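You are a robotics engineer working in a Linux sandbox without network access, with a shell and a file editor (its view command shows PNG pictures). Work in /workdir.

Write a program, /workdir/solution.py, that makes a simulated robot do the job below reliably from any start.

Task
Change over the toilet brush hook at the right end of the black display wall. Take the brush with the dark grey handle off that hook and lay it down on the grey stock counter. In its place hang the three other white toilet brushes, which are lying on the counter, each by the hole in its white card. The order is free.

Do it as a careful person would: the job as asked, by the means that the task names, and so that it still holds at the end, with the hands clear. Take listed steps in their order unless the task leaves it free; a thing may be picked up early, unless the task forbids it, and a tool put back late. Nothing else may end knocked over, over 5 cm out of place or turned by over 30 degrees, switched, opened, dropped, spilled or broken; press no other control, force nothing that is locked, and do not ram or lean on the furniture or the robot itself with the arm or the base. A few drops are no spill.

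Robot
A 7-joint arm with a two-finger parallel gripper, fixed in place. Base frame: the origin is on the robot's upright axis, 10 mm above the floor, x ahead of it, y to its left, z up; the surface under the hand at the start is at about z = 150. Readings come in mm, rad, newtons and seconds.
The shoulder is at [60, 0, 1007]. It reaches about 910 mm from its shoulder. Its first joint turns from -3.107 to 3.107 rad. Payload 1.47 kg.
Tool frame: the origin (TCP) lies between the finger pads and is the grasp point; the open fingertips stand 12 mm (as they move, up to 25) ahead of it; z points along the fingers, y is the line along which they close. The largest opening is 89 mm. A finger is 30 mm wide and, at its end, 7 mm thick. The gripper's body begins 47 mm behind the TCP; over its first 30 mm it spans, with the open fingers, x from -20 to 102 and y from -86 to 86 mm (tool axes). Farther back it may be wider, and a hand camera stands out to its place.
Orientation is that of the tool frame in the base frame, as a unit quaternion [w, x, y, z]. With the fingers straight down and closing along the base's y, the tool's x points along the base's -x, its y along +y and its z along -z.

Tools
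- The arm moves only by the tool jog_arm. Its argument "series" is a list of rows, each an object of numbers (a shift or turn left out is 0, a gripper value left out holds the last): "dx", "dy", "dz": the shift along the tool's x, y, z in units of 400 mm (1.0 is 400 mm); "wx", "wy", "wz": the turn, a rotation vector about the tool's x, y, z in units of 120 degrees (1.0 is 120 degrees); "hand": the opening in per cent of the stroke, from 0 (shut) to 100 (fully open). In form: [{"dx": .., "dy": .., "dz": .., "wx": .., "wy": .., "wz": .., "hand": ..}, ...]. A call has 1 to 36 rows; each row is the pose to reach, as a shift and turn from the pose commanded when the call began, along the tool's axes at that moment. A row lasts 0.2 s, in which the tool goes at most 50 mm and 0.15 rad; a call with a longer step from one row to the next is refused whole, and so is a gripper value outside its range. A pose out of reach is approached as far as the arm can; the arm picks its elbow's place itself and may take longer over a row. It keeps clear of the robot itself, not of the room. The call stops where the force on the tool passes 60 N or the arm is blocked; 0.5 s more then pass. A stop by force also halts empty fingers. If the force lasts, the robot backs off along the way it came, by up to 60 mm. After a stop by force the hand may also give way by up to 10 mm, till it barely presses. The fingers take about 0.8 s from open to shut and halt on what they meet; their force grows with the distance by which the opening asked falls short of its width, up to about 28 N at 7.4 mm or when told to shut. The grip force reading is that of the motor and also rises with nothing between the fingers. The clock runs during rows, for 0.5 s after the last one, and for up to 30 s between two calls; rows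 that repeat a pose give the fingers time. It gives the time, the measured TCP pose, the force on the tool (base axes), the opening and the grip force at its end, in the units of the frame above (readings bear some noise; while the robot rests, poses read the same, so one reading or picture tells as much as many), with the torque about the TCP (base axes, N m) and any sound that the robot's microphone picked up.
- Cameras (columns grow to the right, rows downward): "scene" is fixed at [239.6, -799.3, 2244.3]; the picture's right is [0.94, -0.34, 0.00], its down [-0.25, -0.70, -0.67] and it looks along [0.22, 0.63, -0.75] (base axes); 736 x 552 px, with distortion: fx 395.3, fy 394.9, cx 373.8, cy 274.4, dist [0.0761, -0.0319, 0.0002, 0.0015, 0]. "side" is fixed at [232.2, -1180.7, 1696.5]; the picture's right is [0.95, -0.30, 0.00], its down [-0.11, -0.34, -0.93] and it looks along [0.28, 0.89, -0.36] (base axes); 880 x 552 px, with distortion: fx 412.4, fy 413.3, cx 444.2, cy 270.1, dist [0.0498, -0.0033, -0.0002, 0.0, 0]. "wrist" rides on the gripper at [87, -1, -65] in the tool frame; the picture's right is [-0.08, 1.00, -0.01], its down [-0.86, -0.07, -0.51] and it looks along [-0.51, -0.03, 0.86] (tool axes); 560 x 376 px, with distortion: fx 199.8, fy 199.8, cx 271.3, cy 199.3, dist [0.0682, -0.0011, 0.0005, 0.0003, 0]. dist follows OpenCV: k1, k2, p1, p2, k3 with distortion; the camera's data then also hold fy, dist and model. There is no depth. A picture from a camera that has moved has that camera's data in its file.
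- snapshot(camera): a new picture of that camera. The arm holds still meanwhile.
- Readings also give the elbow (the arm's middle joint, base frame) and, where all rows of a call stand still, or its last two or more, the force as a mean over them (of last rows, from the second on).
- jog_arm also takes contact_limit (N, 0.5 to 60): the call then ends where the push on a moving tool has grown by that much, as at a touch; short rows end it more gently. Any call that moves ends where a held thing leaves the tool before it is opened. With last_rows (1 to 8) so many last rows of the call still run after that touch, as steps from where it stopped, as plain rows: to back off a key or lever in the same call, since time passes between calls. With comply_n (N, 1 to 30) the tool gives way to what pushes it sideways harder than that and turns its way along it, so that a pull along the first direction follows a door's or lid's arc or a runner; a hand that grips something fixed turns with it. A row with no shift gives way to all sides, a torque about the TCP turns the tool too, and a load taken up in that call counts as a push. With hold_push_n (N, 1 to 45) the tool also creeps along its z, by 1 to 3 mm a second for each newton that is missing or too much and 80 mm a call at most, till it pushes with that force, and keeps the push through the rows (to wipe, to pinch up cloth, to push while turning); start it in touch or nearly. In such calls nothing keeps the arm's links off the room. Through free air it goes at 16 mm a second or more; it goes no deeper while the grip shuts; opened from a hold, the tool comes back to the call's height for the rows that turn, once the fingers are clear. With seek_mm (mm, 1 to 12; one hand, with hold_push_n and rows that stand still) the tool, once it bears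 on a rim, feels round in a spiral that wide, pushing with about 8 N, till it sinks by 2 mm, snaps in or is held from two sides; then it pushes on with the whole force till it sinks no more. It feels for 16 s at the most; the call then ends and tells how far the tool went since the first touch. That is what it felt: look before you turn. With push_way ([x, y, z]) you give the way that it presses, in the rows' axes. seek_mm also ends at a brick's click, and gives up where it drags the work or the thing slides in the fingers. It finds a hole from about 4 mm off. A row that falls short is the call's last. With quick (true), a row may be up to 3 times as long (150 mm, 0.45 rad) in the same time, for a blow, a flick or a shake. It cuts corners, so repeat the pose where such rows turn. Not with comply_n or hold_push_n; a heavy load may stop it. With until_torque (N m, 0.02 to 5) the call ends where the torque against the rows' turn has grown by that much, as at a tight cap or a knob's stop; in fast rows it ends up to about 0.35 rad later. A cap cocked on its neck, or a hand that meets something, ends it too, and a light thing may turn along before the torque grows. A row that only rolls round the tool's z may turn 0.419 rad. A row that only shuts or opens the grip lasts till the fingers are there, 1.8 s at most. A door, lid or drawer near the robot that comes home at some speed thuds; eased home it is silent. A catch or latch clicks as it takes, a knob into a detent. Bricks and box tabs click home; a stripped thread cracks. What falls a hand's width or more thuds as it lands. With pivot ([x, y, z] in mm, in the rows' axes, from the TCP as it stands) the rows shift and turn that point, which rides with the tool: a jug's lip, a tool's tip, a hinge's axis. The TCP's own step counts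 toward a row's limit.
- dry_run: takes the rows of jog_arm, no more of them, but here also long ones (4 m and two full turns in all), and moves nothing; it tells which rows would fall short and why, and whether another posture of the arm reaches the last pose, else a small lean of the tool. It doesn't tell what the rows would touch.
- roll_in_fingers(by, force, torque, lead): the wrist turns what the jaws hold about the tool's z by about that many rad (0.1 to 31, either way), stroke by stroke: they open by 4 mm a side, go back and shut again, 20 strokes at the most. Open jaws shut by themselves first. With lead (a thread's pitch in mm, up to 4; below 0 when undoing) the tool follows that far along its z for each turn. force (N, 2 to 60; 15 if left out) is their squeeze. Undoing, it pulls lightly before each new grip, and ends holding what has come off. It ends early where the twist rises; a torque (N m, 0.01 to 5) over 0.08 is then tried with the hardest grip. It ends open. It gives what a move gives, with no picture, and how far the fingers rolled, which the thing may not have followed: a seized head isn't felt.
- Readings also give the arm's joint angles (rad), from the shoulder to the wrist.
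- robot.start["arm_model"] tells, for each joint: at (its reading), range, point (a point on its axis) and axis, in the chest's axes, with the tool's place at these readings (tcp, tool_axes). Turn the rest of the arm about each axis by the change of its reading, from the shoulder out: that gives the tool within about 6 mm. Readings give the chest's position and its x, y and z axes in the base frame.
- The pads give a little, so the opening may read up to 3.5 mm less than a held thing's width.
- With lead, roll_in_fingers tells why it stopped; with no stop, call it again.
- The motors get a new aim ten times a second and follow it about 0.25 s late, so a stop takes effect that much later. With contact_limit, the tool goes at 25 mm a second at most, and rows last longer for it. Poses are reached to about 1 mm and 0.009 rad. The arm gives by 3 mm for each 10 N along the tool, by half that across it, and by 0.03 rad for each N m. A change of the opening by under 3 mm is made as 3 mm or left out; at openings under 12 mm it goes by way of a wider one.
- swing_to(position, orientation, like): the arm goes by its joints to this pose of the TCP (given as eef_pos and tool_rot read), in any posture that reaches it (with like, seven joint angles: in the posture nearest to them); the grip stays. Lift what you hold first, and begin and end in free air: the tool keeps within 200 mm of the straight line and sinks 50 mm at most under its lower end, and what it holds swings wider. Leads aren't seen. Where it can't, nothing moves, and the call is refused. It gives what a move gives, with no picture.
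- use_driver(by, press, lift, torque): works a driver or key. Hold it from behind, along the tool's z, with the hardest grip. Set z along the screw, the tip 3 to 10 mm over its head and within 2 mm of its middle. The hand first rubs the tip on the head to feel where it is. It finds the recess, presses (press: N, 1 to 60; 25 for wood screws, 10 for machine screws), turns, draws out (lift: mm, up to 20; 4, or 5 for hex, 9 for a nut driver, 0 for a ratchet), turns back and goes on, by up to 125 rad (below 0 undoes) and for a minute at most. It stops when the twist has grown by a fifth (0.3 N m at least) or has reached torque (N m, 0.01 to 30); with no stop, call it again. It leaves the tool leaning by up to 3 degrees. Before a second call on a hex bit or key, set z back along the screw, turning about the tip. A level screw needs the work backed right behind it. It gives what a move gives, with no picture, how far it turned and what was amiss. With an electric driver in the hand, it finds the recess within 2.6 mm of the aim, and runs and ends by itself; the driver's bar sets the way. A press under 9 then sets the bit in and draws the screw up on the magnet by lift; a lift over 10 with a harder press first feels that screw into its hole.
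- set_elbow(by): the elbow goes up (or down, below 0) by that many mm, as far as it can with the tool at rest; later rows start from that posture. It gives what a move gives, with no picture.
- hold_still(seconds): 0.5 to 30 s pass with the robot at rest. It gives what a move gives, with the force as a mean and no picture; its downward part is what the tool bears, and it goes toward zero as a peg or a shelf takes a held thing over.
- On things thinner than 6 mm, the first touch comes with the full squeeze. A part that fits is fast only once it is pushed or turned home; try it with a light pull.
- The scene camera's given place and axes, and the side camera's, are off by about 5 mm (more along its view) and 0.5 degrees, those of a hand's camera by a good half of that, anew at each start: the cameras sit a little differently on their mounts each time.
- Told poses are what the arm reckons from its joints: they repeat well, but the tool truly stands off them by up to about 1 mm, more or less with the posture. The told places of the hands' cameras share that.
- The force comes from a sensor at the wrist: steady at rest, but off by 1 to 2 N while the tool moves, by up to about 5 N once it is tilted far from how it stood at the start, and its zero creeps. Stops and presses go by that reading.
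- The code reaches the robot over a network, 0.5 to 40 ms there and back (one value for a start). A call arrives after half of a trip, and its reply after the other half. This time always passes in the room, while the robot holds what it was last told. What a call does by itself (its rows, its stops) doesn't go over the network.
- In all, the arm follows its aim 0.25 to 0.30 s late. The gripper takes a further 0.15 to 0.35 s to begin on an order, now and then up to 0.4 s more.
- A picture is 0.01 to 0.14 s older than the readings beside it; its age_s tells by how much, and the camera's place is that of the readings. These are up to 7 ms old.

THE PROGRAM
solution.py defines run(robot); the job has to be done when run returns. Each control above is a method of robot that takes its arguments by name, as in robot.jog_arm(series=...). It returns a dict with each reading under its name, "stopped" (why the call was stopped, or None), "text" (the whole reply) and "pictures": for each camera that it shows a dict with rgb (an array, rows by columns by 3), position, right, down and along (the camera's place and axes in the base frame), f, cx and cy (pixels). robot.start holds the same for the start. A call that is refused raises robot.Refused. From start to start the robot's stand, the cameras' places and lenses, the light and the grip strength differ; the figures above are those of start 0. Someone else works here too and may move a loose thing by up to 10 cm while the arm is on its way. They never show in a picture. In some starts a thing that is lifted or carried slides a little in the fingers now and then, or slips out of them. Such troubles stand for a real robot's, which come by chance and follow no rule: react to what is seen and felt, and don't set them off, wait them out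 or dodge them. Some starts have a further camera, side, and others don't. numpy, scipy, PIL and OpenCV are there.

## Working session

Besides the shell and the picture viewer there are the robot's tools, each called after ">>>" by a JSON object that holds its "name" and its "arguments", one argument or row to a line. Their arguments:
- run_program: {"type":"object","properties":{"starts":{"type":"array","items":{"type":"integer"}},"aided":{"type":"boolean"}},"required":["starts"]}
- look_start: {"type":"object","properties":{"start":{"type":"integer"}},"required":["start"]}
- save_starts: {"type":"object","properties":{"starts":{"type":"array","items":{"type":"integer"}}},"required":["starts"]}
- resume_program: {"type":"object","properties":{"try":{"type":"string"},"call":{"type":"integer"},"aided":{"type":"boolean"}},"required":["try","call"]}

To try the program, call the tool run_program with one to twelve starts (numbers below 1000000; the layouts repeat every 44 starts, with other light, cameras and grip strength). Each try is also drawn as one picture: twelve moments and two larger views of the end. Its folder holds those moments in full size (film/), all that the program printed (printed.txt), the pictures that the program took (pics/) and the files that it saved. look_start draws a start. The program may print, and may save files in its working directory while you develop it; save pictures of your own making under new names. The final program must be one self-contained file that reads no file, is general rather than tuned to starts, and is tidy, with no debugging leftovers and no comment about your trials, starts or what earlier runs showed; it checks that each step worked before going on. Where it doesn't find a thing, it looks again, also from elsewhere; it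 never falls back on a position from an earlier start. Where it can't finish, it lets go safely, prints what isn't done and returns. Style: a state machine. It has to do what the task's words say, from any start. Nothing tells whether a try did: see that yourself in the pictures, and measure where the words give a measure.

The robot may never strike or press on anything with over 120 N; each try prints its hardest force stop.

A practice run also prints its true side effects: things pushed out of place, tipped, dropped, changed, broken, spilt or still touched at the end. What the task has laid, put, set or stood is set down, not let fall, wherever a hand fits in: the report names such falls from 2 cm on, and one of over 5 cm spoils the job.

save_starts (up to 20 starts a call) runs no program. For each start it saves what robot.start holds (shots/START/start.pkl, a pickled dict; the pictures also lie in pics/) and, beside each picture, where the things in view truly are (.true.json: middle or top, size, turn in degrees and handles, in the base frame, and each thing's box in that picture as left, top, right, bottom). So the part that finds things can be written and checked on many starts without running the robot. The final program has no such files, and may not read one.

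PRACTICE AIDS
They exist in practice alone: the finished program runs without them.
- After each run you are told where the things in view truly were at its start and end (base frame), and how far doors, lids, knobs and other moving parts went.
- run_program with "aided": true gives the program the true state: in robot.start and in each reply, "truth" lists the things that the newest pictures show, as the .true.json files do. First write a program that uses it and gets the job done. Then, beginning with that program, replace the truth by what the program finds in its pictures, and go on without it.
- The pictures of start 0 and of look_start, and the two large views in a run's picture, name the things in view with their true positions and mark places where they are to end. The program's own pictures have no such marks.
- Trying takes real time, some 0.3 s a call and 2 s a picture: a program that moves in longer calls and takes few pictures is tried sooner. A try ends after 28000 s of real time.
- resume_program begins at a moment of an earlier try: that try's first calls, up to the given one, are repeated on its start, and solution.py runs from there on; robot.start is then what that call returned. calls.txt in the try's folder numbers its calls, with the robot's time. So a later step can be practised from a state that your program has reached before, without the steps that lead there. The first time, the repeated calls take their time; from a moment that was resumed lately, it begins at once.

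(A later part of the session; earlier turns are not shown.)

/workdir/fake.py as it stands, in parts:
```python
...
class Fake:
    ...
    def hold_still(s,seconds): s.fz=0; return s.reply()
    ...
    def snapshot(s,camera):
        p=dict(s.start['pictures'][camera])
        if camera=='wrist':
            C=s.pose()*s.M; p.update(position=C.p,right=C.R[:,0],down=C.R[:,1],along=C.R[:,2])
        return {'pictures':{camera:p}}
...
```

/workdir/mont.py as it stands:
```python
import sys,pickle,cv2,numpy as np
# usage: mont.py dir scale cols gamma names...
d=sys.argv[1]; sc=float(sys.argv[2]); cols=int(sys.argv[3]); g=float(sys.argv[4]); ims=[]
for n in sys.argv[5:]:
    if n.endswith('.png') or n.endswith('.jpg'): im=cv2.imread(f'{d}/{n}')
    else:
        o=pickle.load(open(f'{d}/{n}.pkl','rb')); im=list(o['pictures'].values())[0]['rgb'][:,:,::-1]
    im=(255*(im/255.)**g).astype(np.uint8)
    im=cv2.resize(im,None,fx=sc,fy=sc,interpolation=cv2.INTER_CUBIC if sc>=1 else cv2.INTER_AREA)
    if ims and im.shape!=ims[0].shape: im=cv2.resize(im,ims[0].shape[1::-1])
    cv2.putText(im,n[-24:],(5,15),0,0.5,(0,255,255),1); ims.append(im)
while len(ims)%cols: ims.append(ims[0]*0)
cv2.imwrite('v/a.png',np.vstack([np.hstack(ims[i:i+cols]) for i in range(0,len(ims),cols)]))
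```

>>> {"name": "run_program", "arguments": {
  "starts": [6,16,21,24],
  "aided": true
}}

```text
start 6: the program ran to its end; ended at 574 s after 357 calls; force stops 0; side effects: none; picture: runs/013_start6/film.png
truly, at the start (base frame, mm): rim brush middle [162.0, 543.0, 1456.0], turned -41.0 degrees; stock counter worktop top [1024.0, -163.0, 910.0], turned -41.0 degrees; orange-handled curved toilet brush middle [679.0, 43.0, 923.0], turned 139.0 degrees; brush hook top [221.0, 636.0, 1659.0], turned -41.0 degrees; orange-handled curved toilet brush middle [609.0, 239.0, 921.0], turned 139.0 degrees; brown-handled curved toilet brush middle [623.0, 115.0, 921.0], turned -41.0 degrees
truly, at the end (base frame, mm): rim brush middle [851.0, -36.0, 925.0], turned -41.0 degrees; stock counter worktop top [1024.0, -163.0, 910.0], turned -41.0 degrees; orange-handled curved toilet brush middle [679.0, 43.0, 923.0], turned 139.0 degrees; brush hook top [221.0, 636.0, 1659.0], turned -41.0 degrees; orange-handled curved toilet brush middle [217.0, 635.0, 1440.0], turned 139.0 degrees; brown-handled curved toilet brush middle [620.0, 117.0, 921.0], turned -41.0 degrees; light switch rocker middle [932.0, 311.0, 1243.0], turned to 7.0 degrees (shut -7.0, open 7.0)
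truly, parts that move: light switch rocker turns from -7 (shut) to 7 (open) degrees: 7 at the start, 7 to 7 on the way, 7 at the end; top stock counter drawer slides from 0 (shut) to 475 (open) mm: 0 at the start, 0 to 0 on the way, 0 at the end; brush ticket holder turns from 0 (shut) to 80 (open) degrees: 0 at the start, 0 to 0 on the way, 0 at the end; squeegee ticket holder turns from 0 (shut) to 120 (open) degrees: 0 at the start, 0 to 0 on the way, 0 at the end; mop ticket holder turns from 0 (shut) to 120 (open) degrees: 0 at the start, 0 to 0 on the way, 0 at the end; second squeegee ticket holder turns from 0 (shut) to 120 (open) degrees: 0 at the start, 0 to 0 on the way, 0 at the end; second stock counter drawer slides from 0 (shut) to 475 (open) mm: 0 at the start, 0 to 0 on the way, 0 at the end
113
  handle [0.97 0.97]
  lying True [-199.  -637.3 -738.4] [ -0.5   0.5 179.6] [0.96, 0.99, 0.98] 0.32
  handle [0.11 0.17 0.15]
  lying False [-216.  -740.4 -735.6] [  1.2  -0.2 179.8] [0.82, 0.98, 0.98] 0.29
  handle [0.63 0.67 0.63]
  handle [0.91 0.93 0.87]
  handle [0.89]
  tried [0.96, 0.82, 0.19, 0.18, 0.26]
PICK: no new brush is within reach
== PICK 543.4
  swing 1.3 s dq 0.23 qerr 0.04 perr [-0.2 -0.3 -0.5] None
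  pic 114
  stop changed [-51.95 -43.69 401.39] (array([0., 0., 0.]), 0, -10)
  swing 1.5 s dq 0.48 qerr 0.15 perr [ 0.6 -0.4 -0.3] None
  pic 115
  swing 1.1 s dq 0.25 qerr 0.04 perr [ 0.   0.3 -0.4] None
  pic 116
  handle [0.98 0.98]
  lying True [-198.8 -637.2 -738.8] [ -0.4   0.5 179.5] [0.99, 0.99, 0.98] 0.3
  handle [0.13 0.15 0.15]
  lying False [-216.5 -740.7 -736.8] [  1.5  -0.2 179.7] [0.96, 0.98, 0.98] 0.26
  handle [0.66 0.67 0.63]
  handle [0.66 0.69 0.63]
  handle [0.92 0.94 0.91]
  handle [0.82 0.85 0.81]
  handle [0.88 0.94 0.87]
  handle [0.9  0.94 0.91]
  tried [0.98, 0.96, 0.15, 0.15, 0.19, 0.22, 0.21, 0.25]
PICK: no new brush is within reach
== PICK 552.4
  swing 1.1 s dq 0.25 qerr 0.04 perr [-0.4 -0.4  0.1] None
  pic 117
  swing 1.3 s dq 0.43 qerr 0.15 perr [ 0.2 -0.5 -0.5] None
  pic 118
  swing 1.4 s dq 0.27 qerr 0.07 perr [-0.6  1.3 -0.2] None
  pic 119
  handle [0.98 0.98]
  lying True [-198.8 -637.4 -737.9] [ -0.4   0.8 179.6] [0.99, 0.99, 0.98] 0.28
  handle [0.13 0.16 0.16]
  lying False [-216.4 -740.4 -735.2] [  1.2   0.2 179.9] [0.99, 0.99, 0.98] 0.24
  handle [0.83 0.83]
  handle [0.98]
  handle [0.98]
  handle [0.99]
  handle [0.82 0.93 0.86]
  handle []
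  handle [0.79 0.9  0.77]
  handle [0.91 0.75 0.65]
  handle []
  tried [0.98, 0.98, 0.0, 0.0, 0.0, 0.0, 0.22, 0.0, 0.3, 0.3, 0.0]
PICK: no new brush is within reach
== PICK 561.5
  swing 2.1 s dq 0.5 qerr 0.0 perr [0.6 1.  0.2] None
  pic 120
  swing 2.1 s dq 0.4 qerr 0.07 perr [-0.5 -0.2  0.4] None
  pic 121
  swing 1.9 s dq 0.17 qerr 0.06 perr [ 1.2 -1.4  0.3] None
  pic 122
  handle [0.95 0.96]
  lying True [-198.6 -637.1 -738. ] [ -0.8   0.6 179.5] [0.99, 0.99, 0.98] 0.31
  handle [0.12 0.15 0.16]
  lying False [-216.2 -740.4 -735.7] [  1.2   0.1 179.8] [0.99, 0.99, 0.98] 0.28
  handle [0.87 0.87 0.87]
  handle [0.88 0.93 0.87]
  handle [0.88 0.91 0.87]
  handle [0.91 0.93 0.91]
  handle []
  handle [0.91]
  tried [0.98, 0.98, 0.12, 0.23, 0.21, 0.2, 0.0, 0.23]
PICK: no new brush is within reach
Not done: only 1 of the 3 new brushes hang on the hook

start 16: the program ran to its end; ended at 391 s after 262 calls; force stops 0; side effects: rim brush on the floor; picture: runs/013_start16/film.png
truly, at the start (base frame, mm): rim brush middle [603.0, 167.0, 1448.0], turned -95.0 degrees; stock counter worktop top [530.0, -944.0, 902.0], turned -95.0 degrees; orange-handled curved toilet brush middle [533.0, -537.0, 915.0], turned 85.0 degrees; brush hook top [713.0, 173.0, 1651.0], turned -95.0 degrees; orange-handled curved toilet brush middle [615.0, -373.0, 914.0], turned 84.0 degrees; brown-handled curved toilet brush middle [481.0, -440.0, 913.0], turned -95.0 degrees
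truly, at the end (base frame, mm): rim brush middle [493.0, 925.0, 7.0], turned -19.0 degrees; stock counter worktop top [530.0, -944.0, 902.0], turned -95.0 degrees; orange-handled curved toilet brush middle [533.0, -537.0, 915.0], turned 85.0 degrees; brush hook top [713.0, 173.0, 1651.0], turned -95.0 degrees; orange-handled curved toilet brush middle [706.0, 176.0, 1433.0], turned 85.0 degrees; brown-handled curved toilet brush middle [658.0, 181.0, 1432.0], turned 85.0 degrees; light switch rocker middle [862.0, -594.0, 1235.0], turned to 7.0 degrees (shut -7.0, open 7.0); top stock counter drawer middle [504.0, -552.0, 771.0], slid to 0.0 (shut 0.0, open 475.0)
truly, parts that move: light switch rocker turns from -7 (shut) to 7 (open) degrees: 7 at the start, 7 to 7 on the way, 7 at the end; top stock counter drawer slides from 0 (shut) to 475 (open) mm: 0 at the start, 0 to 0 on the way, 0 at the end; brush ticket holder turns from 0 (shut) to 80 (open) degrees: 0 at the start, 0 to 0 on the way, 0 at the end; squeegee ticket holder turns from 0 (shut) to 120 (open) degrees: 0 at the start, 0 to 0 on the way, 0 at the end; second squeegee ticket holder turns from 0 (shut) to 120 (open) degrees: 0 at the start, 0 to 0 on the way, 0 at the end; mop ticket holder turns from 0 (shut) to 120 (open) degrees: 0 at the start, 0 to 0 on the way, 0 at the end; second stock counter drawer slides from 0 (shut) to 475 (open) mm: 0 at the start, 0 to 0 on the way, 0 at the end
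 [-0.   0.3  0.4] None
  pic 75
  swing 1.6 s dq 0.73 qerr 0.05 perr [ 0.5 -0.1  0.2] None
  pic 76
  swing 2.0 s dq 0.36 qerr 0.03 perr [ 0.2 -1.6  0.4] None
  pic 77
  handle [0.12 0.15]
  lying False [-185.3 -727.9 -735.5] [  1.2   0.2 179.6] [0.9, 0.99, 0.98] 0.29
  handle [0.96 0.94 0.94]
  tried [0.9, 0.13]
  take False [-185.3 -727.9 -735.5] [  1.2   0.2 179.6] [-105.    0.   18.] -20 False
  swing 5.7 s dq 1.31 qerr 0.05 perr [ 0.6  0.2 -0.2] None
  pic 78
  again [-185.3 -727.2 -735.6] [  1.2   0.2 179.5] 0.0
PICK: the brush has moved
== PICK 345.3
  swing 2.1 s dq 1.18 qerr 0.08 perr [-0.2  0.  -0.2] None
  pic 79
  stop changed [-55.78 -93.6  357.03] (array([0., 0., 0.]), -20, 0)
  swing 1.4 s dq 0.54 qerr 0.03 perr [-0.6 -0.4 -0.4] None
  pic 80
  swing 1.4 s dq 0.36 qerr 0.02 perr [ 0.4  0.5 -0.4] None
  pic 81
  handle [0.12 0.15]
  lying False [-185.8 -727.8 -735.9] [  1.3   0.2 179.6] [0.82, 0.98, 0.98] 0.28
  tried [0.82]
  take False [-185.8 -727.8 -735.9] [  1.3   0.2 179.6] [-105.    0.   18.] -20 False
  swing 4.8 s dq 1.29 qerr 0.04 perr [-0.1  0.4 -0.3] None
  pic 82
  again [-185.8 -727.6 -735.9] [  1.3   0.2 179.5] 0.0
PICK: the brush has moved
== PICK 359.4
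  swing 2.1 s dq 1.12 qerr 0.01 perr [-0.4 -0.1  0.1] None
  pic 83
  swing 1.7 s dq 0.82 qerr 0.02 perr [-0.1 -0.6  0.3] None
  pic 84
  swing 1.4 s dq 0.53 qerr 0.02 perr [-0.7 -0.   0.2] None
  pic 85
  handle [0.1  0.15]
  lying False [-185.6 -728.  -736.3] [  1.4   0.1 179.6] [0.99, 0.99, 0.98] 0.28
  tried [0.98]
  take False [-185.6 -728.  -736.3] [  1.4   0.1 179.6] [-105.    0.   18.] -20 False
  swing 4.9 s dq 1.37 qerr 0.05 perr [-0.1  0.3  0. ] None
  pic 86
  again [-185.6 -727.5 -736.2] [  1.4   0.1 179.5] 0.0
PICK: the brush has moved
== PICK 374.0
  swing 2.1 s dq 1.19 qerr 0.01 perr [0.  0.  0.4] None
  pic 87
  swing 2.1 s dq 0.5 qerr 0.03 perr [0.4 1.  0.5] None
  pic 88
  swing 1.9 s dq 0.3 qerr 0.08 perr [-0.3 -2.  -0.5] None
  pic 89
  handle [0.12 0.14]
  lying False [-185.4 -727.7 -735.6] [  1.3   0.3 179.6] [0.99, 0.99, 0.98] 0.29
  handle [0.92 0.87]
  handle [0.97 0.95 0.97]
  tried [0.98, 0.1, 0.11]
  take False [-185.4 -727.7 -735.6] [  1.3   0.3 179.6] [-105.    0.   18.] -20 False
  swing 6.0 s dq 1.35 qerr 0.06 perr [0.2 0.5 0.3] None
  pic 90
  again [-185.4 -727.4 -735.6] [  1.3   0.3 179.5] 0.0
PICK: the brush has moved
Not done: the brush with the dark grey handle is not seen lying on the counter; only 2 of the 3 new brushes hang on the hook

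start 21: the program ran to its end; ended at 403 s after 226 calls; force stops 0; side effects: none; picture: runs/013_start21/film.png
truly, at the start (base frame, mm): rim brush middle [418.0, 219.0, 1463.0], turned -93.0 degrees; orange-handled curved toilet brush middle [376.0, -487.0, 930.0], turned 87.0 degrees; brush hook top [527.0, 230.0, 1667.0], turned -93.0 degrees; orange-handled curved toilet brush middle [451.0, -320.0, 929.0], turned 87.0 degrees; brown-handled curved toilet brush middle [321.0, -392.0, 928.0], turned -93.0 degrees
truly, at the end (base frame, mm): rim brush middle [448.0, -624.0, 932.0], turned -103.0 degrees; orange-handled curved toilet brush middle [376.0, -486.0, 930.0], turned 87.0 degrees; brush hook top [527.0, 230.0, 1667.0], turned -93.0 degrees; orange-handled curved toilet brush middle [436.0, -414.0, 931.0], turned 87.0 degrees; brown-handled curved toilet brush middle [523.0, 233.0, 1447.0], turned 87.0 degrees; top stock counter drawer middle [348.0, -503.0, 786.0], slid to 0.0 (shut 0.0, open 475.0); light switch rocker middle [707.0, -530.0, 1250.0], turned to 7.0 degrees (shut -7.0, open 7.0); rubber stamp middle [295.0, -784.0, 956.0], turned -70.0 degrees; ink pad middle [478.0, -811.0, 925.0], turned -118.0 degrees; second stock counter drawer middle [348.0, -503.0, 643.0], slid to 0.0 (shut 0.0, open 475.0)
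truly, parts that move: top stock counter drawer slides from 0 (shut) to 475 (open) mm: 0 at the start, 0 to 0 on the way, 0 at the end; light switch rocker turns from -7 (shut) to 7 (open) degrees: 7 at the start, 7 to 7 on the way, 7 at the end; brush ticket holder turns from 0 (shut) to 80 (open) degrees: 0 at the start, 0 to 0 on the way, 0 at the end; squeegee ticket holder turns from 0 (shut) to 120 (open) degrees: 0 at the start, 0 to 0 on the way, 0 at the end; second squeegee ticket holder turns from 0 (shut) to 120 (open) degrees: 0 at the start, 0 to 0 on the way, 0 at the end; mop ticket holder turns from 0 (shut) to 120 (open) degrees: 0 at the start, 0 to 0 on the way, 0 at the end; second stock counter drawer slides from 0 (shut) to 475 (open) mm: 0 at the start, 0 to 0 on the way, 0 at the end
5  399.83] (array([0., 0., 0.]), 0, -10)
VIA 1 lack 0 off 0.13 [63. 63.]
  swing 2.7 s dq 0.59 qerr 0.02 perr [ 0.1 -0.1  0.1] None
  swing 1.5 s dq 0.69 qerr 0.04 perr [ 0.3  0.1 -0.3] None
  pic 56
  swing 1.4 s dq 0.35 qerr 0.0 perr [ 0.2  0.2 -0.4] None
  pic 57
  pic 58
  held [0.89, 0.96, 0.95] hole [187.4   1.  180.1] d [-0.2  0.  -0.8] [ 0.2 -0.2 -0.2] 18.7
LAY_DOWN: there is no room on the counter
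== LAY_DOWN 340.2
VIA 1 lack 0 off 0.67 [54. 53.]
  swing 4.7 s dq 1.73 qerr 0.08 perr [ 0.4 -0.2 -0.3] None
  swing 2.3 s dq 1.03 qerr 0.64 perr [-0.4 -1.   0.5] None
  pic 59
VIA 1 lack 0 off 0.36 [-8. 63.]
  swing 3.6 s dq 0.74 qerr 0.05 perr [1.  0.7 0.9] None
  swing 2.6 s dq 0.94 qerr 0.0 perr [-0.5 -0.5 -0.3] None
  pic 60
  swing 2.1 s dq 0.4 qerr 0.01 perr [-0.5 -0.3 -0.3] None
  pic 61
  pic 62
  held [0.76, 0.96, 0.95] hole [187.8   0.  179.9] d [0.2 0.4 0.5] [-0.2  0.   0.1] 18.7
LAY_DOWN: there is no room on the counter
== LAY_DOWN 355.5
VIA 1 lack 0 off 0.45 [51. 56.]
  swing 5.2 s dq 1.04 qerr 0.05 perr [-0.2 -0.4  0.1] None
  swing 2.0 s dq 0.36 qerr 0.03 perr [-0.4 -0.4  0.2] None
  pic 63
  stop changed [-53.79 -36.64 402.79] (array([0., 0., 0.]), 0, -10)
VIA 1 lack 0 off 0.22 [55. 58.]
  swing 3.3 s dq 0.36 qerr 0.05 perr [0.4 0.7 0.1] None
  swing 2.2 s dq 0.6 qerr 0.01 perr [ 0.2 -0.1  0.1] None
  pic 64
  swing 1.5 s dq 0.46 qerr 0.01 perr [-0.5  0.8 -0.6] None
  pic 65
  pic 66
  held [0.56, 0.96, 0.95] hole [187.3  -0.1 180.3] d [-0.2 -0.1 -0.1] [0.1 0.1 0. ] 18.7
LAY_DOWN: there is no room on the counter
== LAY_DOWN 369.7
VIA 1 lack 0 off 0.54 [49. 48.]
  swing 4.8 s dq 1.11 qerr 0.06 perr [-0.4 -0.  -0.2] None
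  swing 2.1 s dq 0.53 qerr 0.04 perr [-0.6 -0.8  0.2] None
  pic 67
  stop changed [-38.88 -98.75 365.4 ] (array([0., 0., 0.]), 0, -20)
VIA 1 lack 0 off 0.63 [40. 63.]
  swing 3.4 s dq 0.36 qerr 0.1 perr [2.6 0.7 0.3] None
  swing 1.7 s dq 0.91 qerr 0.12 perr [3.5 0.3 0.8] None
  pic 68
  swing 1.9 s dq 0.91 qerr 0.02 perr [2.6 0.4 0.3] None
  pic 69
  pic 70
  held [0.89, 0.96, 0.95] hole [188.7  -0.3 178.6] d [ 0.   0.3 -0.8] [-0.1 -0.7 -0. ] 18.7
LAY_DOWN: there is no room on the counter
VIA 1 lack 0 off 0.32 [57. 30.]
  swing 4.2 s dq 1.19 qerr 0.02 perr [ 3.  -0.   0.6] None
  swing 3.0 s dq 1.2 qerr 0.07 perr [0.5 0.2 0. ] None
  pic 71
  held [0.86, 0.96, 0.95] hole [187.6   0.3 179.3] d [-0.3 -0.2 -0.2] [ 0.6  0.2 -0.1] 18.7
  laid at -0.7 True [0.3, 0.1, 0.0]
Not done: only 1 of the 3 new brushes hang on the hook

start 24: the program ran to its end; ended at 434 s after 284 calls; force stops 0; side effects: none; picture: runs/013_start24/film.png
truly, at the start (base frame, mm): rim brush middle [460.0, 175.0, 1461.0], turned -93.0 degrees; stock counter worktop top [426.0, -938.0, 915.0], turned -93.0 degrees; orange-handled curved toilet brush middle [414.0, -531.0, 928.0], turned 87.0 degrees; brush hook top [570.0, 185.0, 1664.0], turned -93.0 degrees; orange-handled curved toilet brush middle [491.0, -365.0, 926.0], turned 86.0 degrees; brown-handled curved toilet brush middle [360.0, -436.0, 926.0], turned -93.0 degrees
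truly, at the end (base frame, mm): rim brush middle [422.0, -669.0, 930.0], turned -92.0 degrees; stock counter worktop top [426.0, -938.0, 915.0], turned -93.0 degrees; orange-handled curved toilet brush middle [414.0, -531.0, 928.0], turned 87.0 degrees; brush hook top [570.0, 185.0, 1664.0], turned -93.0 degrees; orange-handled curved toilet brush middle [553.0, 188.0, 1445.0], turned 89.0 degrees; brown-handled curved toilet brush middle [508.0, 191.0, 1445.0], turned 87.0 degrees; top stock counter drawer middle [386.0, -547.0, 784.0], slid to 0.0 (shut 0.0, open 475.0); rubber stamp middle [453.0, -820.0, 954.0], turned -103.0 degrees; light switch rocker middle [745.0, -576.0, 1247.0], turned to 7.0 degrees (shut -7.0, open 7.0)
truly, parts that move: light switch rocker turns from -7 (shut) to 7 (open) degrees: 7 at the start, 7 to 7 on the way, 7 at the end; top stock counter drawer slides from 0 (shut) to 475 (open) mm: 0 at the start, 0 to 0 on the way, 0 at the end; brush ticket holder turns from 0 (shut) to 80 (open) degrees: 0 at the start, 0 to 0 on the way, 0 at the end; squeegee ticket holder turns from 0 (shut) to 120 (open) degrees: 0 at the start, 0 to 0 on the way, 0 at the end; second squeegee ticket holder turns from 0 (shut) to 120 (open) degrees: 0 at the start, 0 to 0 on the way, 0 at the end; mop ticket holder turns from 0 (shut) to 120 (open) degrees: 0 at the start, 0 to 0 on the way, 0 at the end; second stock counter drawer slides from 0 (shut) to 475 (open) mm: 0 at the start, 0 to 0 on the way, 0 at the end
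4] 0.0
PICK: the brush has moved
== PICK 380.7
  swing 2.2 s dq 1.22 qerr 0.01 perr [-0.   0.8  0.4] None
  pic 84
  swing 1.4 s dq 0.57 qerr 0.09 perr [-0.1 -0.5 -0.6] None
  pic 85
  swing 2.0 s dq 0.24 qerr 0.07 perr [-1.2 -0.7  0.1] None
  pic 86
  handle [0.17 0.21]
  lying False [-187.5 -728.4 -738.3] [  1.1   0.  179.5] [0.97, 0.98, 0.98] 0.28
  handle []
  handle [0.94 0.9 ]
  handle [0.99 0.98]
  handle [0.89]
  handle [0.95 0.94]
  tried [0.97, 0.0, 0.3, 0.0, 0.43, 0.23]
  take False [-187.5 -728.4 -738.3] [  1.1   0.  179.5] [-108.    0.   15.] 0 False
  swing 6.2 s dq 1.34 qerr 0.03 perr [-0.1  0.8 -0.2] None
  pic 87
  again [-187.4 -727.8 -738.5] [  1.2   0.  179.4] 0.78
  pic 88
  again [-187.4 -727.7 -738.7] [  1.2   0.1 179.4] 0.0
PICK: the brush has moved
== PICK 398.3
  swing 2.2 s dq 1.2 qerr 0.02 perr [-0.3  0.5  0.2] None
  pic 89
  swing 1.4 s dq 0.53 qerr 0.01 perr [ 0.4 -0.4 -0.7] None
  pic 90
  swing 2.1 s dq 0.44 qerr 0.01 perr [-0.1 -0.9  0. ] None
  pic 91
  handle [0.19 0.21]
  lying False [-187.5 -728.1 -738. ] [  1.    0.1 179.6] [0.87, 0.99, 0.98] 0.3
  handle [0.95]
  handle [0.94 0.92]
  handle []
  handle [0.98]
  handle [0.84]
  tried [0.87, 0.24, 0.31, 0.0, 0.0, 0.16]
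  take False [-187.5 -728.1 -738. ] [  1.    0.1 179.6] [-108.    0.   15.] 0 False
  swing 6.2 s dq 1.37 qerr 0.05 perr [ 0.5  0.1 -0.1] None
  pic 92
  again [-187.4 -728.  -738.3] [  0.8   0.1 179.5] 0.78
  pic 93
  again [-187.4 -727.6 -738.5] [  0.8   0.2 179.4] 0.0
PICK: the brush has moved
== PICK 415.9
  swing 1.6 s dq 0.68 qerr 0.02 perr [ 0.7  0.2 -0.1] None
  swing 1.5 s dq 0.68 qerr 0.03 perr [ 0.5  0.4 -0.9] None
  pic 94
  stop changed [-30.68 -79.45 368.94] (array([0., 0., 0.]), 0, -10)
  swing 2.3 s dq 1.19 qerr 0.21 perr [0.6 0.4 0.3] None
  pic 95
  swing 1.1 s dq 0.31 qerr 0.01 perr [0.7 1.1 0.5] None
  pic 96
  handle [0.17 0.21 0.23]
  lying False [-187.3 -728.4 -739. ] [  1.2  -0.1 179.5] [0.96, 0.99, 0.98] 0.31
  handle [0.97 0.93]
  handle []
  handle [0.95 0.88 0.95]
  handle [0.8  0.82 0.83]
  handle [0.92 0.94]
  handle [0.95 0.94]
  tried [0.96, 0.24, 0.0, 0.09, 0.21, 0.24, 0.19]
  take False [-187.3 -728.4 -739. ] [  1.2  -0.1 179.5] [-108.    0.   15.] 0 False
  swing 5.6 s dq 1.34 qerr 0.02 perr [-0.2 -0.2  0.5] None
  pic 97
  again [-187.5 -728.2 -738.9] [  1.1  -0.1 179.5] 0.78
  pic 98
  again [-187.4 -727.9 -738.4] [  1.1  -0.2 179.3] 0.0
PICK: the brush has moved
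Not done: only 2 of the 3 new brushes hang on the hook
```

```bash
cd /workdir; cat > lg.sh <<'E'
#!/bin/bash
# usage: lg.sh run [from] [to]
f=/workdir/runs/$1/log.txt; [ -f $f ] || f=/workdir/runs/$1/printed.txt
grep -v '^  swing.*None$\|^  handle\|^VIA 1\|^  tried\|stop changed.*)$' $f | awk '/^  pic/{printf "[%s]",$2;next}{print}' | sed 's/  */ /g;s/\[ /[/g' | cut -c1-190 | sed -n "${2:-1},${3:-400}p"
E
chmod +x lg.sh; ./lg.sh 013_start16 1 24; echo; ./lg.sh 013_start6 7 62
```

```text
== SURVEY 0.0
[1][2][3][4][5]calib [0.64 0.26 -5.89] [-0.16 0.08 0.03] h 902.51 n [150, 143, 137, 112, 147, 149, 115, 119, 117, 93] res 0.1 arm 1.4
 lying True [-244.9 -625.1 -738.3] [-1.1 0.6 179.7] [0.99, 0.99, 0.98] 0.3
 lying False [-185.8 -727.8 -735.9] [1.4 0.2 179.6] [0.99, 0.99, 0.98] 0.29
 lying True [18. -558.5 -738.4] [-0.8 0.7 -0.5] [0.99, 0.99, 0.98] 0.2
counter [-125.7 -648.9 -748.5] [0. 0. -0.4]
== FIND_OLD 19.3
[6][7][8]hanging [('[-110.2 9.6 -138.6] [-1.2 1. -0.4]', 0.96)]
[9][10][11][12][13]old [-110.7 3.5 -138.6] [0.7 0.6 -0.4] 0.94 eye [-109.2 1.9 -2.1] [0. 0. -0.4] hook [-133.8 0.8 -1.8] [-0. -0. -0.4] 0.97
== UNHOOK 41.4
[14] grip 19.5 [-0.3, 0.7, 0.7] 28.1
[15] held [0.94, 0.89] hole [156.8 -0.1 171. ] d [-1.4 -0.8 0.1] [0. -1.8 0. ] 19.5
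 depth 17.200819555987437 [-113.8 2.8 -140. ] [0.7 -1.2 -0.4]
== LAY_DOWN 57.8
 swing 1.1 s dq 1.92 qerr 1.85 perr [42.3 430.5 245.1] the held thing left the tool; the commanded pose is now the measured one
LAY_DOWN: a swing was stopped: the held thing left the tool; the commanded pose is now the measured one
== MEASURE_HOOK 58.9
[16][17][18]hook [-133.2 1.2 -1.9] [-0. -0. -0.4] 0.98
 without 0 [-132.9 1.3 -1.9] [-0. -0.1 -0.5]
 without 1 [-133.6 1.1 -1.8] [-0. -0.1 -0.5]
 without 2 [-133.2 1.1 -1.9] [-0. -0.1 -0.4]
== PICK 64.1
[19][20][21] lying True [-244.7 -625.2 -737.9] [-0.7 0.8 179.7] [0.99, 0.99, 0.98] 0.3
 lying False [-185.5 -727.8 -735.4] [1.2 0.3 179.7] [0.99, 0.99, 0.98] 0.29

== FIND_OLD 20.0
REFUSED it found no way there; nothing moved [0.17 0.11 0.11 1.31 -0.09 1.67 -2.17] [0.14 -0.5 0. 2.1 1.81 1.68 -1.57]
[6][7][8]hanging [('[-109.8 6.2 -139.1] [-0.3 0.9 -0.1]', 0.96)]
[9][10][11][12][13]old [-111.9 1.2 -139.1] [0.8 0.5 -0.1] 0.94 eye [-110.6 -0.7 -2.6] [0. 0. -0.] hook [-134.1 -0.6 -2.1] [-0. 0. -0.1] 0.98
== UNHOOK 58.9
[14] grip 19.4 [-1.1, -3.9, -0.2] 28.2
[15] held [0.94, 0.89] hole [153.1 0.9 175.9] d [-1. -0.3 -0.1] [-0. -0.6 -0. ] 19.4
 depth 21.197000266193072 [-112.8 0.9 -140.1] [0.8 -0. -0.1]
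== LAY_DOWN 76.1
[16][17][18][19] held [0.76, 0.89] hole [121.9 3.1 221.7] d [15. -1.2 -6. ] [-0. 12.3 -0.3] 19.4
 place [-120.1 -897.6 -730.5] [0. 0. -0.]
[20] held [0.95, 0.89] hole [137.1 1.8 199.9] d [-8.6 0.8 0.1] [-0. -6.2 0.1] 19.4
 laid at -3.7 True [-0.8, -1.9, 0.5]
[21] old lies [-27.1 -897.9 -738.6] [-0. 0.1 -0.1] 0.8888888888888888
== MEASURE_HOOK 102.7
[22][23][24]hook [-134.1 -1.2 -2.3] [-0. 0. -0.1] 0.98
 without 0 [-134.2 -1.2 -2.3] [-0. 0.1 -0.1]
 without 1 [-134.3 -1.2 -2.2] [-0. 0. -0.1]
 without 2 [-134.1 -1.3 -2.4] [-0. 0.1 -0.1]
== PICK 121.9
[25][26][27] lying True [-198.5 -640.7 -738. ] [-0.1 0.8 180. ] [0.99, 0.99, 0.98] 0.32
 lying True [22.2 -559.7 -738.5] [-1.3 0.5 -0.3] [0.99, 0.99, 0.98] 0.31
 lying False [-216.2 -740.4 -735.5] [1.2 -0. 179.8] [0.98, 0.98, 0.98] 0.26
 take True [22.2 -559.7 -738.5] [-1.3 0.5 -0.3] [-114. 0. 19.] 45 True
[28] again [22.5 -559.5 -738.4] [-1.4 0.5 -0.3] 0.95
[29] again [22.3 -559.8 -738.5] [-1.4 0.5 -0.3] 0.95
 grip 19.1 [-0.6, -1.4, -0.3] 28.3
[30] held [0.92, 0.97, 0.95] hole [170.1 1.2 195.6] d [0. -0.5 0. ] [-0.2 0.1 -0. ] 19.1
[31] held [0.89, 0.97, 0.95] hole [170.4 0.8 195.2] d [-0.1 -0.3 0.5] [0.2 -0. 0.1] 19.1
== HANG 150.9
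 attitude [0. 7. 10.]
[32] held [0.94, 0.97, 0.95] hole [170.3 1.1 194.6] d [-0.5 0. 0.4] [-0.1 0. -0.1] 19.1
[33] held [0.94, 0.97, 0.95] hole [170. 1.1 195. ] d [0.1 0.2 -0.2] [0.1 0.1 -0. ] 19.1
 hole at [-45.8 -0.5 14.7] [-1.0, -3.8, -1.5]
[34] held [0.94, 0.97, 0.95] hole [169.9 1.3 194.8] d [-0.2 0. 0.2] [-0. 0. -0.] 19.1
 hole at [-7.6 0.7 3.1] [-1.2, -3.8, -1.4]
[35] held [0.94, 0.97, 0.95] hole [170.1 1.2 194.8] d [0.1 0. 0.3] [-0. 0. 0.] 19.1
 slid None [-0.5, -3.7, -1.7] [-2.8 0.5 -3.7] [-0.3 0.2 -0. ]
 borne [-1.1, -3.4, 0.8] [131.2 2. -3.9]
[36] hangs [127.3 2.2 -5.9] [0.98, 0.98, 0.95] [-9.5 -2.1 -153.5] [-1.1 1.1 0.1]
== PICK 190.0
[37][38][39] lying True [-198.6 -640.8 -738.2] [-0.3 0.6 179.9] [0.99, 0.99, 0.98] 0.32
 lying False [-216.3 -740.5 -735.5] [1.2 -0. 179.8] [0.97, 0.98, 0.98] 0.26
 take True [-198.6 -640.8 -738.2] [-0.3 0.6 179.9] [-109. 0. 17.] 10 False
[40] again [-197.8 -639.8 -738.5] [-0.3 0.7 179.9] 0.95
[41] again [-197.9 -639.6 -738.5] [-0.7 0.7 179.9] 0.87
 grip 19.1 [0.0, 0.2, 0.2] 27.6
[42] held [0.96, 0.33, 0.95] hole [247. 0.6 61.2] d [-0.1 0.1 1.3] [-0.3 0.5 0. ] 19.1
== LAY_DOWN 217.2
[43] held [0.89, 0.33, 0.76] hole [247.7 1. 60. ] d [0.4 0.1 0.2] [-0.3 -0.1 -0.1] 19.1
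 place [-89.9 -637.6 -737. ] [0. 0. 180.]
[44] held [0.91, 0.0, 0.86] hole [247.4 0.7 59.3] d [0. 0.3 0.1] [-0.6 -0.2 -0. ] 19.1
 laid at -0.3 True [-0.1, -0.3, 0.0]
== PICK 232.3
[45][46][47] lying True [-197.8 -638.3 -738.1] [-0.6 0.6 179.8] [0.99, 0.99, 0.98] 0.3
 lying False [-216.1 -740.3 -735.6] [1.2 0. 179.8] [0.97, 0.98, 0.98] 0.26
```

```bash
cd /workdir && ./lg.sh 013_start21 7 66; grep -n "UNHOOK" -A22 runs/013_start16/printed.txt | cut -c1-250; sed -n 30,48p runs/013_start16/calls.txt | cut -c1-200
```

```text
== FIND_OLD 22.5
[6][7][8]hanging [('[-112.9 6.9 -140.4] [-0.5 1. 0. ]', 0.92), ('[-100.3 12. 38.6] [-0.3 0.2 0. ]', 0.55)]
[9][10][11][12][13]old [-113.3 2.2 -140.9] [0.8 0.7 0. ] 0.94 eye [-111.7 0.2 -4.4] [0. 0. 0.1] hook [-135.7 -0.3 -4.3] [-0. 0. 0.1] 0.98
== UNHOOK 61.7
[14] grip 19.6 [0.1, 0.2, -1.1] 24.0
[15] held [0.94, 0.89] hole [155.8 1.1 170.6] d [-1.9 -0.6 -0.1] [0. -1.8 -0. ] 19.6
 depth 16.775203885045983 [-116.2 1.5 -142.8] [0.9 -1.2 0. ]
== LAY_DOWN 78.8
[16][17][18][19] held [0.69, 0.89] hole [147.7 0.6 185.3] d [4.5 -0.2 -2.2] [-0. 3.6 0.2] 19.6
 place [-28.5 -821.6 -729.9] [0. 0. -9.9]
[20] held [0.89, 0.89] hole [148.2 3.8 187.7] d [2.1 -0.2 -2. ] [-0. -0.2 -0.7] 19.6
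 laid at 49.4 True [-1.4, 0.1, -1.6]
LAY_DOWN: the brush does not come to rest on the counter's top
== LAY_DOWN 110.2
[21][22][23][24] held [0.74, 0.89] hole [181. 3.8 145.9] d [-1.3 0.1 -0.2] [0.3 -13.4 0. ] 19.6
 place [-58.5 -831.6 -729.9] [0. 0. -9.9]
[25] held [0.78, 0.89] hole [182.5 2.3 143.3] d [-0.1 0.5 -0.9] [-0.1 -1. 0.2] 19.6
 laid at -6.6 True [0.1, -0.1, 0.5]
[26] old lies [32. -848. -739.3] [-0. 0.3 -10.3] 0.8888888888888888
== MEASURE_HOOK 141.7
[27][28][29]hook [-135.8 0.3 -3.6] [-0. 0.1 0.1] 0.98
 without 0 [-134.4 0.4 -3.8] [-0. 0.1 0. ]
 without 1 [-136.6 0.2 -3.4] [-0. 0.1 0.1]
 without 2 [-135.1 0.8 -3.7] [0. 0.1 0.1]
== PICK 168.9
[30][31][32] lying True [-242.7 -624.5 -735.1] [-1.5 0.6 -180. ] [0.94, 0.96, 0.96] 0.31
 lying False [-183.5 -726.6 -733.6] [1.5 -0.3 179.8] [0.87, 0.95, 0.95] 0.31
 lying True [17.8 -557.3 -736.4] [-1. 1.1 -0.4] [0.93, 0.99, 0.97] 0.2
 take True [-242.7 -624.5 -735.1] [-1.5 0.6 -180. ] [-113. 0. 19.] 40 True
[33] again [-241.2 -625.3 -735.4] [-1.2 0.6 179.9] 0.95
[34] again [-241. -625.2 -736.1] [-0.8 0.8 180. ] 0.95
 grip 18.7 [-0.2, 0.0, 0.2] 23.8
[35] held [0.94, 0.96, 0.95] hole [187.1 -0. 179.9] d [1.1 0.1 -2.3] [-0. -0.7 -0.1] 18.7
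[36] held [0.89, 0.96, 0.95] hole [188. 0.4 179.7] d [0.5 0. -0.3] [0.4 -0.2 -0.1] 18.7
== HANG 205.5
 attitude [0. 13. 0.]
REFUSED it found no way there; nothing moved [0.53 -0.61 -0.54 1.74 -1.33 2.22 1.65] [1.47 -0.78 -0.43 2.12 -1.93 2.36 1.34]
VIA 2 lack 0 off 0.09 [63. 20.] [0.53 -0.61 -0.54 1.74 -1.33 2.22 1.65] [2.35 -0.92 -0.3 2.51 -2.51 2.46 1.02]
[37] held [0.7, 0.96, 0.95] hole [186.2 0.4 178.9] d [-1.8 0.4 1.3] [-0.9 0.4 -0.1] 18.7
[38] held [0.89, 0.96, 0.95] hole [185.9 0.7 179.1] d [0. -0.2 0.7] [-0. 0.2 -0. ] 18.7
 hole at [-44.6 -0.4 14.2] [0.4, -0.1, -1.7]
[39] held [0.89, 0.96, 0.95] hole [185.8 0.9 179.1] d [-0.1 -0.2 0. ] [-0.1 -0. 0. ] 18.7
 hole at [-7.8 1.2 4.2] [0.1, -0.1, -1.7]
[40] held [0.92, 0.96, 0.95] hole [185.5 1. 179.7] d [0.1 -0.1 0.1] [-0. 0.2 0. ] 18.7
 slid None [0.5, 0.0, -1.7] [-5.9 -0.6 -3.7] [0.1 0.1 -0.1]
 borne [0.6, 0.1, 0.3] [129.8 -1.5 -4. ]
[41] hangs [125.1 -1.3 -6.2] [0.98, 0.98, 0.95] [-13.9 -1.8 -155.2] [-0.4 1.2 0.3]
== PICK 247.5
VIA 2 lack 4 off 1.53 [36. 54.] [1.71 -0.82 -0.3 2.57 -2.48 1.71 1.71] [-2.64 -1.44 0.6 2.03 1.01 1.72 -0.19]
[42][43][44] lying False [-183.9 -726.4 -733.9] [1.2 0. 179.8] [0.87, 0.98, 0.95] 0.3
 lying True [18.2 -557.1 -737.7] [-1.1 0.9 -0.3] [0.99, 0.99, 0.97] 0.2
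 take True [18.2 -557.1 -737.7] [-1.1 0.9 -0.3] [-113. 0. 19.] 40 True
[45] again [18.7 -556.7 -738.1] [-1.1 1. -0. ] 0.95
[46] again [19.2 -556.9 -738.6] [-1. 1.1 0. ] 0.95
 grip 18.7 [0.1, -0.2, -0.2] 24.1
[47] held [0.94, 0.96, 0.95] hole [186.2 0.2 181.3] d [1. -0.9 -1.4] [-0.1 -0.5 0. ] 18.7
[48] held [0.81, 0.96, 0.95] hole [185.8 -0.3 181.6] d [-0.1 -0.3 -0.3] [0.1 0. 0.2] 18.7
== HANG 285.5
 attitude [0. 13. 0.]
REFUSED it found no way there; nothing moved [-0.76 -0.16 -0.17 1.14 -1.18 1.71 0.01] [0.79 -0.55 -0.24 1.84 -1.85 2.08 0.52]
48:== UNHOOK 41.4
49-  swing 1.0 s dq 0.28 qerr 0.04 perr [-0.1  0.2 -0.6] None
50-  pic 14
51-  grip 19.5 [-0.3, 0.7, 0.7] 28.1
52-  pic 15
53-  held [0.94, 0.89] hole [156.8  -0.1 171. ] d [-1.4 -0.8  0.1] [ 0.  -1.8  0. ] 19.5
54-  depth 17.200819555987437 [-113.8    2.8 -140. ] [ 0.7 -1.2 -0.4]
55-== LAY_DOWN 57.8
56-  swing 1.1 s dq 1.92 qerr 1.85 perr [ 42.3 430.5 245.1] the held thing left the tool; the commanded pose is now the measured one
57-LAY_DOWN: a swing was stopped: the held thing left the tool; the commanded pose is now the measured one
58-== MEASURE_HOOK 58.9
59-  swing 1.8 s dq 0.94 qerr 0.06 perr [0.8 0.8 0.2] None
60-  pic 16
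61-  stop changed [-145. -128.  -22.] (array([0., 0., 0.]), 0, -10)
62-  swing 1.4 s dq 0.47 qerr 0.06 perr [ 0.7  0.9 -1.2] None
63-  pic 17
64-  swing 2.0 s dq 1.1 qerr 0.03 perr [ 0.5  0.1 -0.1] None
65-  pic 18
66-hook [-133.2    1.2   -1.9] [-0.  -0.  -0.4] 0.98
67-   without 0 [-132.9    1.3   -1.9] [-0.  -0.1 -0.5]
68-   without 1 [-133.6    1.1   -1.8] [-0.  -0.1 -0.5]
69-   without 2 [-133.2    1.1   -1.9] [-0.  -0.1 -0.4]
70-== PICK 64.1
30 41.4 s snapshot
31 43.2 s jog_arm
32 44.2 s swing_to
33 44.2 s snapshot
34 45.2 s jog_arm
35 48.1 s jog_arm
36 49.7 s jog_arm
37 49.7 s snapshot
38 56.2 s jog_arm
39 57.8 s jog_arm
40 58.9 s swing_to
41 60.7 s swing_to
42 60.7 s snapshot
43 62.1 s swing_to
44 62.1 s snapshot
45 64.1 s swing_to
46 64.1 s snapshot
47 65.9 s jog_arm
48 68.0 s swing_to
```

```bash
cd /workdir && ./lg.sh 013_start21 66 80; ls runs/013_start16/film runs/013_start21/*.png runs/013_start6/*.png; grep -h "REFUSED" runs/013*/printed.txt | cut -c45-; grep -h "  grip" runs/013*/printed.txt | awk '{printf "%s/%s ",$2,$NF}'
```

```text
REFUSED it found no way there; nothing moved [-0.76 -0.16 -0.17 1.14 -1.18 1.71 0.01] [0.79 -0.55 -0.24 1.84 -1.85 2.08 0.52]
VIA 2 lack 0 off 0.0 [63. 23.] [-0.76 -0.16 -0.17 1.14 -1.18 1.71 0.01] [2.34 -0.93 -0.3 2.52 -2.52 2.44 1.02]
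REFUSED it found no way there; nothing moved [0.21 -0.41 -0.18 1.6 -1.6 1.93 0.35] [1.3 -0.67 -0.26 2.06 -2.07 2.2 0.69]
VIA 2 lack 0 off 0.0 [63. 23.] [0.21 -0.41 -0.18 1.6 -1.6 1.93 0.35] [2.34 -0.93 -0.3 2.52 -2.52 2.44 1.02]
[49] held [0.69, 0.96, 0.95] hole [187.1 -0.5 178.9] d [-0.8 0.7 0.8] [-0.3 -0.5 -0.1] 18.7
[50] held [0.42, 0.96, 0.95] hole [187. 0.4 179.1] d [0.1 -0.1 0.1] [-0.1 0.1 -0.2] 18.7
HANG: the card cannot be brought before the hook
== LAY_DOWN 313.9
[51][52][53][54] held [0.78, 0.96, 0.95] hole [187.6 0.2 180.3] d [1.3 -1. -0.3] [0.1 0.1 0.1] 18.7
LAY_DOWN: there is no room on the counter
== LAY_DOWN 331.6
[55][56][57][58] held [0.89, 0.96, 0.95] hole [187.4 1. 180.1] d [-0.2 0. -0.8] [0.2 -0.2 -0.2] 18.7
LAY_DOWN: there is no room on the counter
== LAY_DOWN 340.2
[59][60][61][62] held [0.76, 0.96, 0.95] hole [187.8 0. 179.9] d [0.2 0.4 0.5] [-0.2 0. 0.1] 18.7
runs/013_start21/film.png
runs/013_start21/map019.png
runs/013_start21/map024.png
runs/013_start21/map054.png
runs/013_start21/map058.png
runs/013_start21/map062.png
runs/013_start21/map066.png
runs/013_start21/map070.png
runs/013_start6/film.png
runs/013_start6/map019.png
runs/013_start6/map043.png
runs/013_start6/map051.png
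runs/013_start6/map059.png
runs/013_start6/map067.png
runs/013_start6/map075.png
runs/013_start6/map083.png
runs/013_start6/map091.png

runs/013_start16/film:
00_0s.png
01_17s.png
02_39s.png
03_62s.png
04_86s.png
05_110s.png
06_143s.png
07_171s.png
08_216s.png
09_269s.png
10_318s.png
11_391s.png
 [ 0.53 -0.61 -0.54  1.74 -1.33  2.22  1.65] [ 1.47 -0.78 -0.43  2.12 -1.93  2.36  1.34]
 [-0.76 -0.16 -0.17  1.14 -1.18  1.71  0.01] [ 0.79 -0.55 -0.24  1.84 -1.85  2.08  0.52]
 [ 0.21 -0.41 -0.18  1.6  -1.6   1.93  0.35] [ 1.3  -0.67 -0.26  2.06 -2.07  2.2   0.69]
 [ 0.   -0.59 -0.02  1.88 -1.27  1.25  0.92] [ 0.64 -1.13  0.3   2.48 -1.72  1.19  1.55]
 [-0.02 -0.04 -0.26  1.78 -0.81  1.7   1.79] [ 0.57 -1.12  0.3   2.41 -1.6   1.12  1.46]
 [ 0.17  0.11  0.11  1.31 -0.09  1.67 -2.17] [ 0.14 -0.5   0.    2.1   1.81  1.68 -1.57]
19.5/28.1 18.9/27.7 19.2/28.4 19.2/28.1 19.6/24.0 18.7/23.8 18.7/24.1 19.6/28.0 18.9/28.2 19.1/28.0 19.4/28.2 19.1/28.3 19.1/27.6 19.1/27.1 19.1/27.7 19.1/28.0 19.1/28.1 19.1/27.7 19.1/27.7 
```

View /workdir/runs/013_start16/film.png

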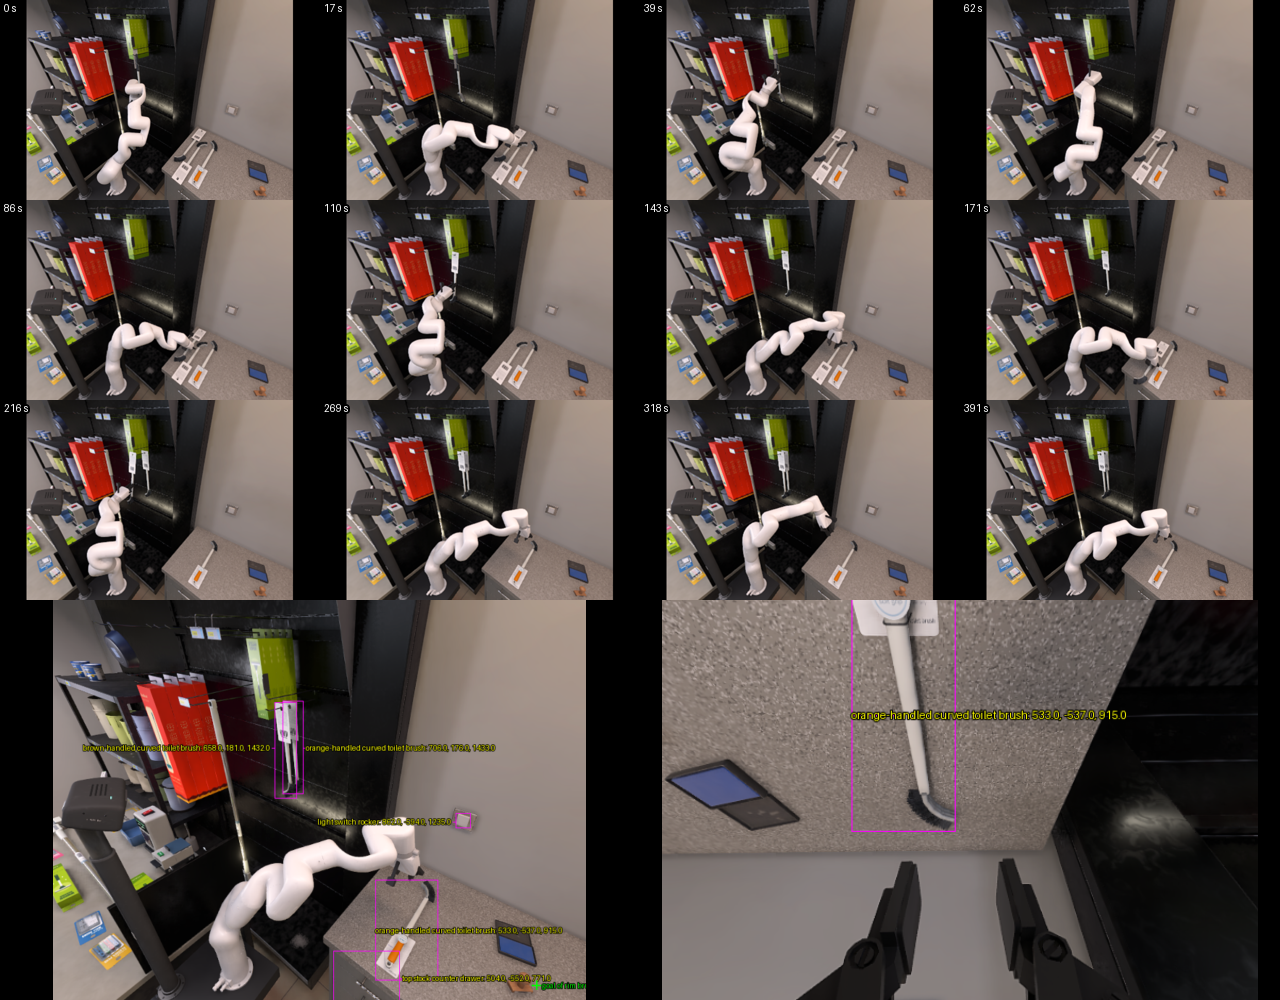

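```bash
cd /workdir && cat > exm.sh <<'E'
#!/bin/bash
# build solution.py = parts + experiment (overrides run)
cd /workdir; cat parts/*.py $1 > solution.py; python3 -m py_compile solution.py
E
chmod +x exm.sh; cat > ex5.py <<'E'
def run(robot):
    np.set_printoptions(precision=2, suppress=True, linewidth=200)
    import pickle
    st=dict(robot.start)
    def pic(n):
        p=robot.snapshot(camera="wrist")["pictures"]; pickle.dump({"pictures":p},open(n+".pkl","wb"))
    print({k:st.get(k) for k in ("force","ft_torque","grip_width","gripper_force","stopped","eef_pos","time")})
    pic("a0")
    for i in range(3):
        r=robot.hold_still(seconds=0.5); print({k:r.get(k) for k in ("force","ft_torque","grip_width","gripper_force","stopped")}); pic(f"a{i+1}")
E
./exm.sh ex5.py
```

```text
(no output)
```

>>> {"name": "resume_program", "arguments": {
  "try": "runs/013_start16",
  "call": 39,
  "aided": true
}}

```text
start 16: the program ran to its end; ended at 61 s after 7 calls; force stops 0; side effects: rim brush is still touched; picture: runs/014_start16/film.png
truly, at the start (base frame, mm): rim brush middle [603.0, 167.0, 1448.0], turned -95.0 degrees; stock counter worktop top [530.0, -944.0, 902.0], turned -95.0 degrees; orange-handled curved toilet brush middle [533.0, -537.0, 915.0], turned 85.0 degrees; brush hook top [713.0, 173.0, 1651.0], turned -95.0 degrees; orange-handled curved toilet brush middle [615.0, -373.0, 914.0], turned 84.0 degrees; brown-handled curved toilet brush middle [481.0, -440.0, 913.0], turned -95.0 degrees
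truly, at the end (base frame, mm): rim brush middle [504.0, 90.0, 1490.0], turned -86.0 degrees; stock counter worktop top [530.0, -944.0, 902.0], turned -95.0 degrees; orange-handled curved toilet brush middle [533.0, -537.0, 915.0], turned 85.0 degrees; brush hook top [713.0, 173.0, 1651.0], turned -95.0 degrees; orange-handled curved toilet brush middle [615.0, -373.0, 914.0], turned 84.0 degrees; brown-handled curved toilet brush middle [481.0, -440.0, 913.0], turned -95.0 degrees; brush ticket holder middle [589.0, 192.0, 1746.0], turned to 0.0 degrees (shut 0.0, open 80.0); boxed squeegee middle [700.0, 328.0, 1747.0], turned -95.0 degrees
truly, parts that move: light switch rocker turns from -7 (shut) to 7 (open) degrees: 7 at the start, 7 to 7 on the way, 7 at the end; top stock counter drawer slides from 0 (shut) to 475 (open) mm: 0 at the start, 0 to 0 on the way, 0 at the end; brush ticket holder turns from 0 (shut) to 80 (open) degrees: 0 at the start, 0 to 0 on the way, 0 at the end; squeegee ticket holder turns from 0 (shut) to 120 (open) degrees: 0 at the start, 0 to 0 on the way, 0 at the end; second squeegee ticket holder turns from 0 (shut) to 120 (open) degrees: 0 at the start, 0 to 0 on the way, 0 at the end; mop ticket holder turns from 0 (shut) to 120 (open) degrees: 0 at the start, 0 to 0 on the way, 0 at the end
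{'force': [9.0, 11.6, 20.5], 'ft_torque': [-0.61, -0.27, 0.36], 'grip_width': 23.7, 'gripper_force': 28.0, 'stopped': None, 'eef_pos': [460.7, 103.0, 1438.0], 'time': 57.8}
{'force': [8.8, 11.7, 20.5], 'ft_torque': [-0.53, -0.32, 0.34], 'grip_width': 22.7, 'gripper_force': 28.1, 'stopped': None}
{'force': [8.5, 11.7, 20.3], 'ft_torque': [-0.52, -0.28, 0.35], 'grip_width': 22.7, 'gripper_force': 28.1, 'stopped': None}
{'force': [8.6, 11.7, 20.5], 'ft_torque': [-0.51, -0.28, 0.35], 'grip_width': 22.7, 'gripper_force': 28.0, 'stopped': None}
```

```bash
cd /workdir && python3 mont.py runs 1 3 1 013_start16/w014 013_start16/w015 014_start16/a1 && python3 -c "
import cv2,glob,numpy as np
a=cv2.imread('v/a.png'); f=cv2.imread('runs/014_start16/film.png')[-400:]; f=cv2.resize(f,(a.shape[1],int(400*a.shape[1]/f.shape[1]))); cv2.imwrite('v/a.png',np.vstack([a,f]))"
```

```text
(no output)
```

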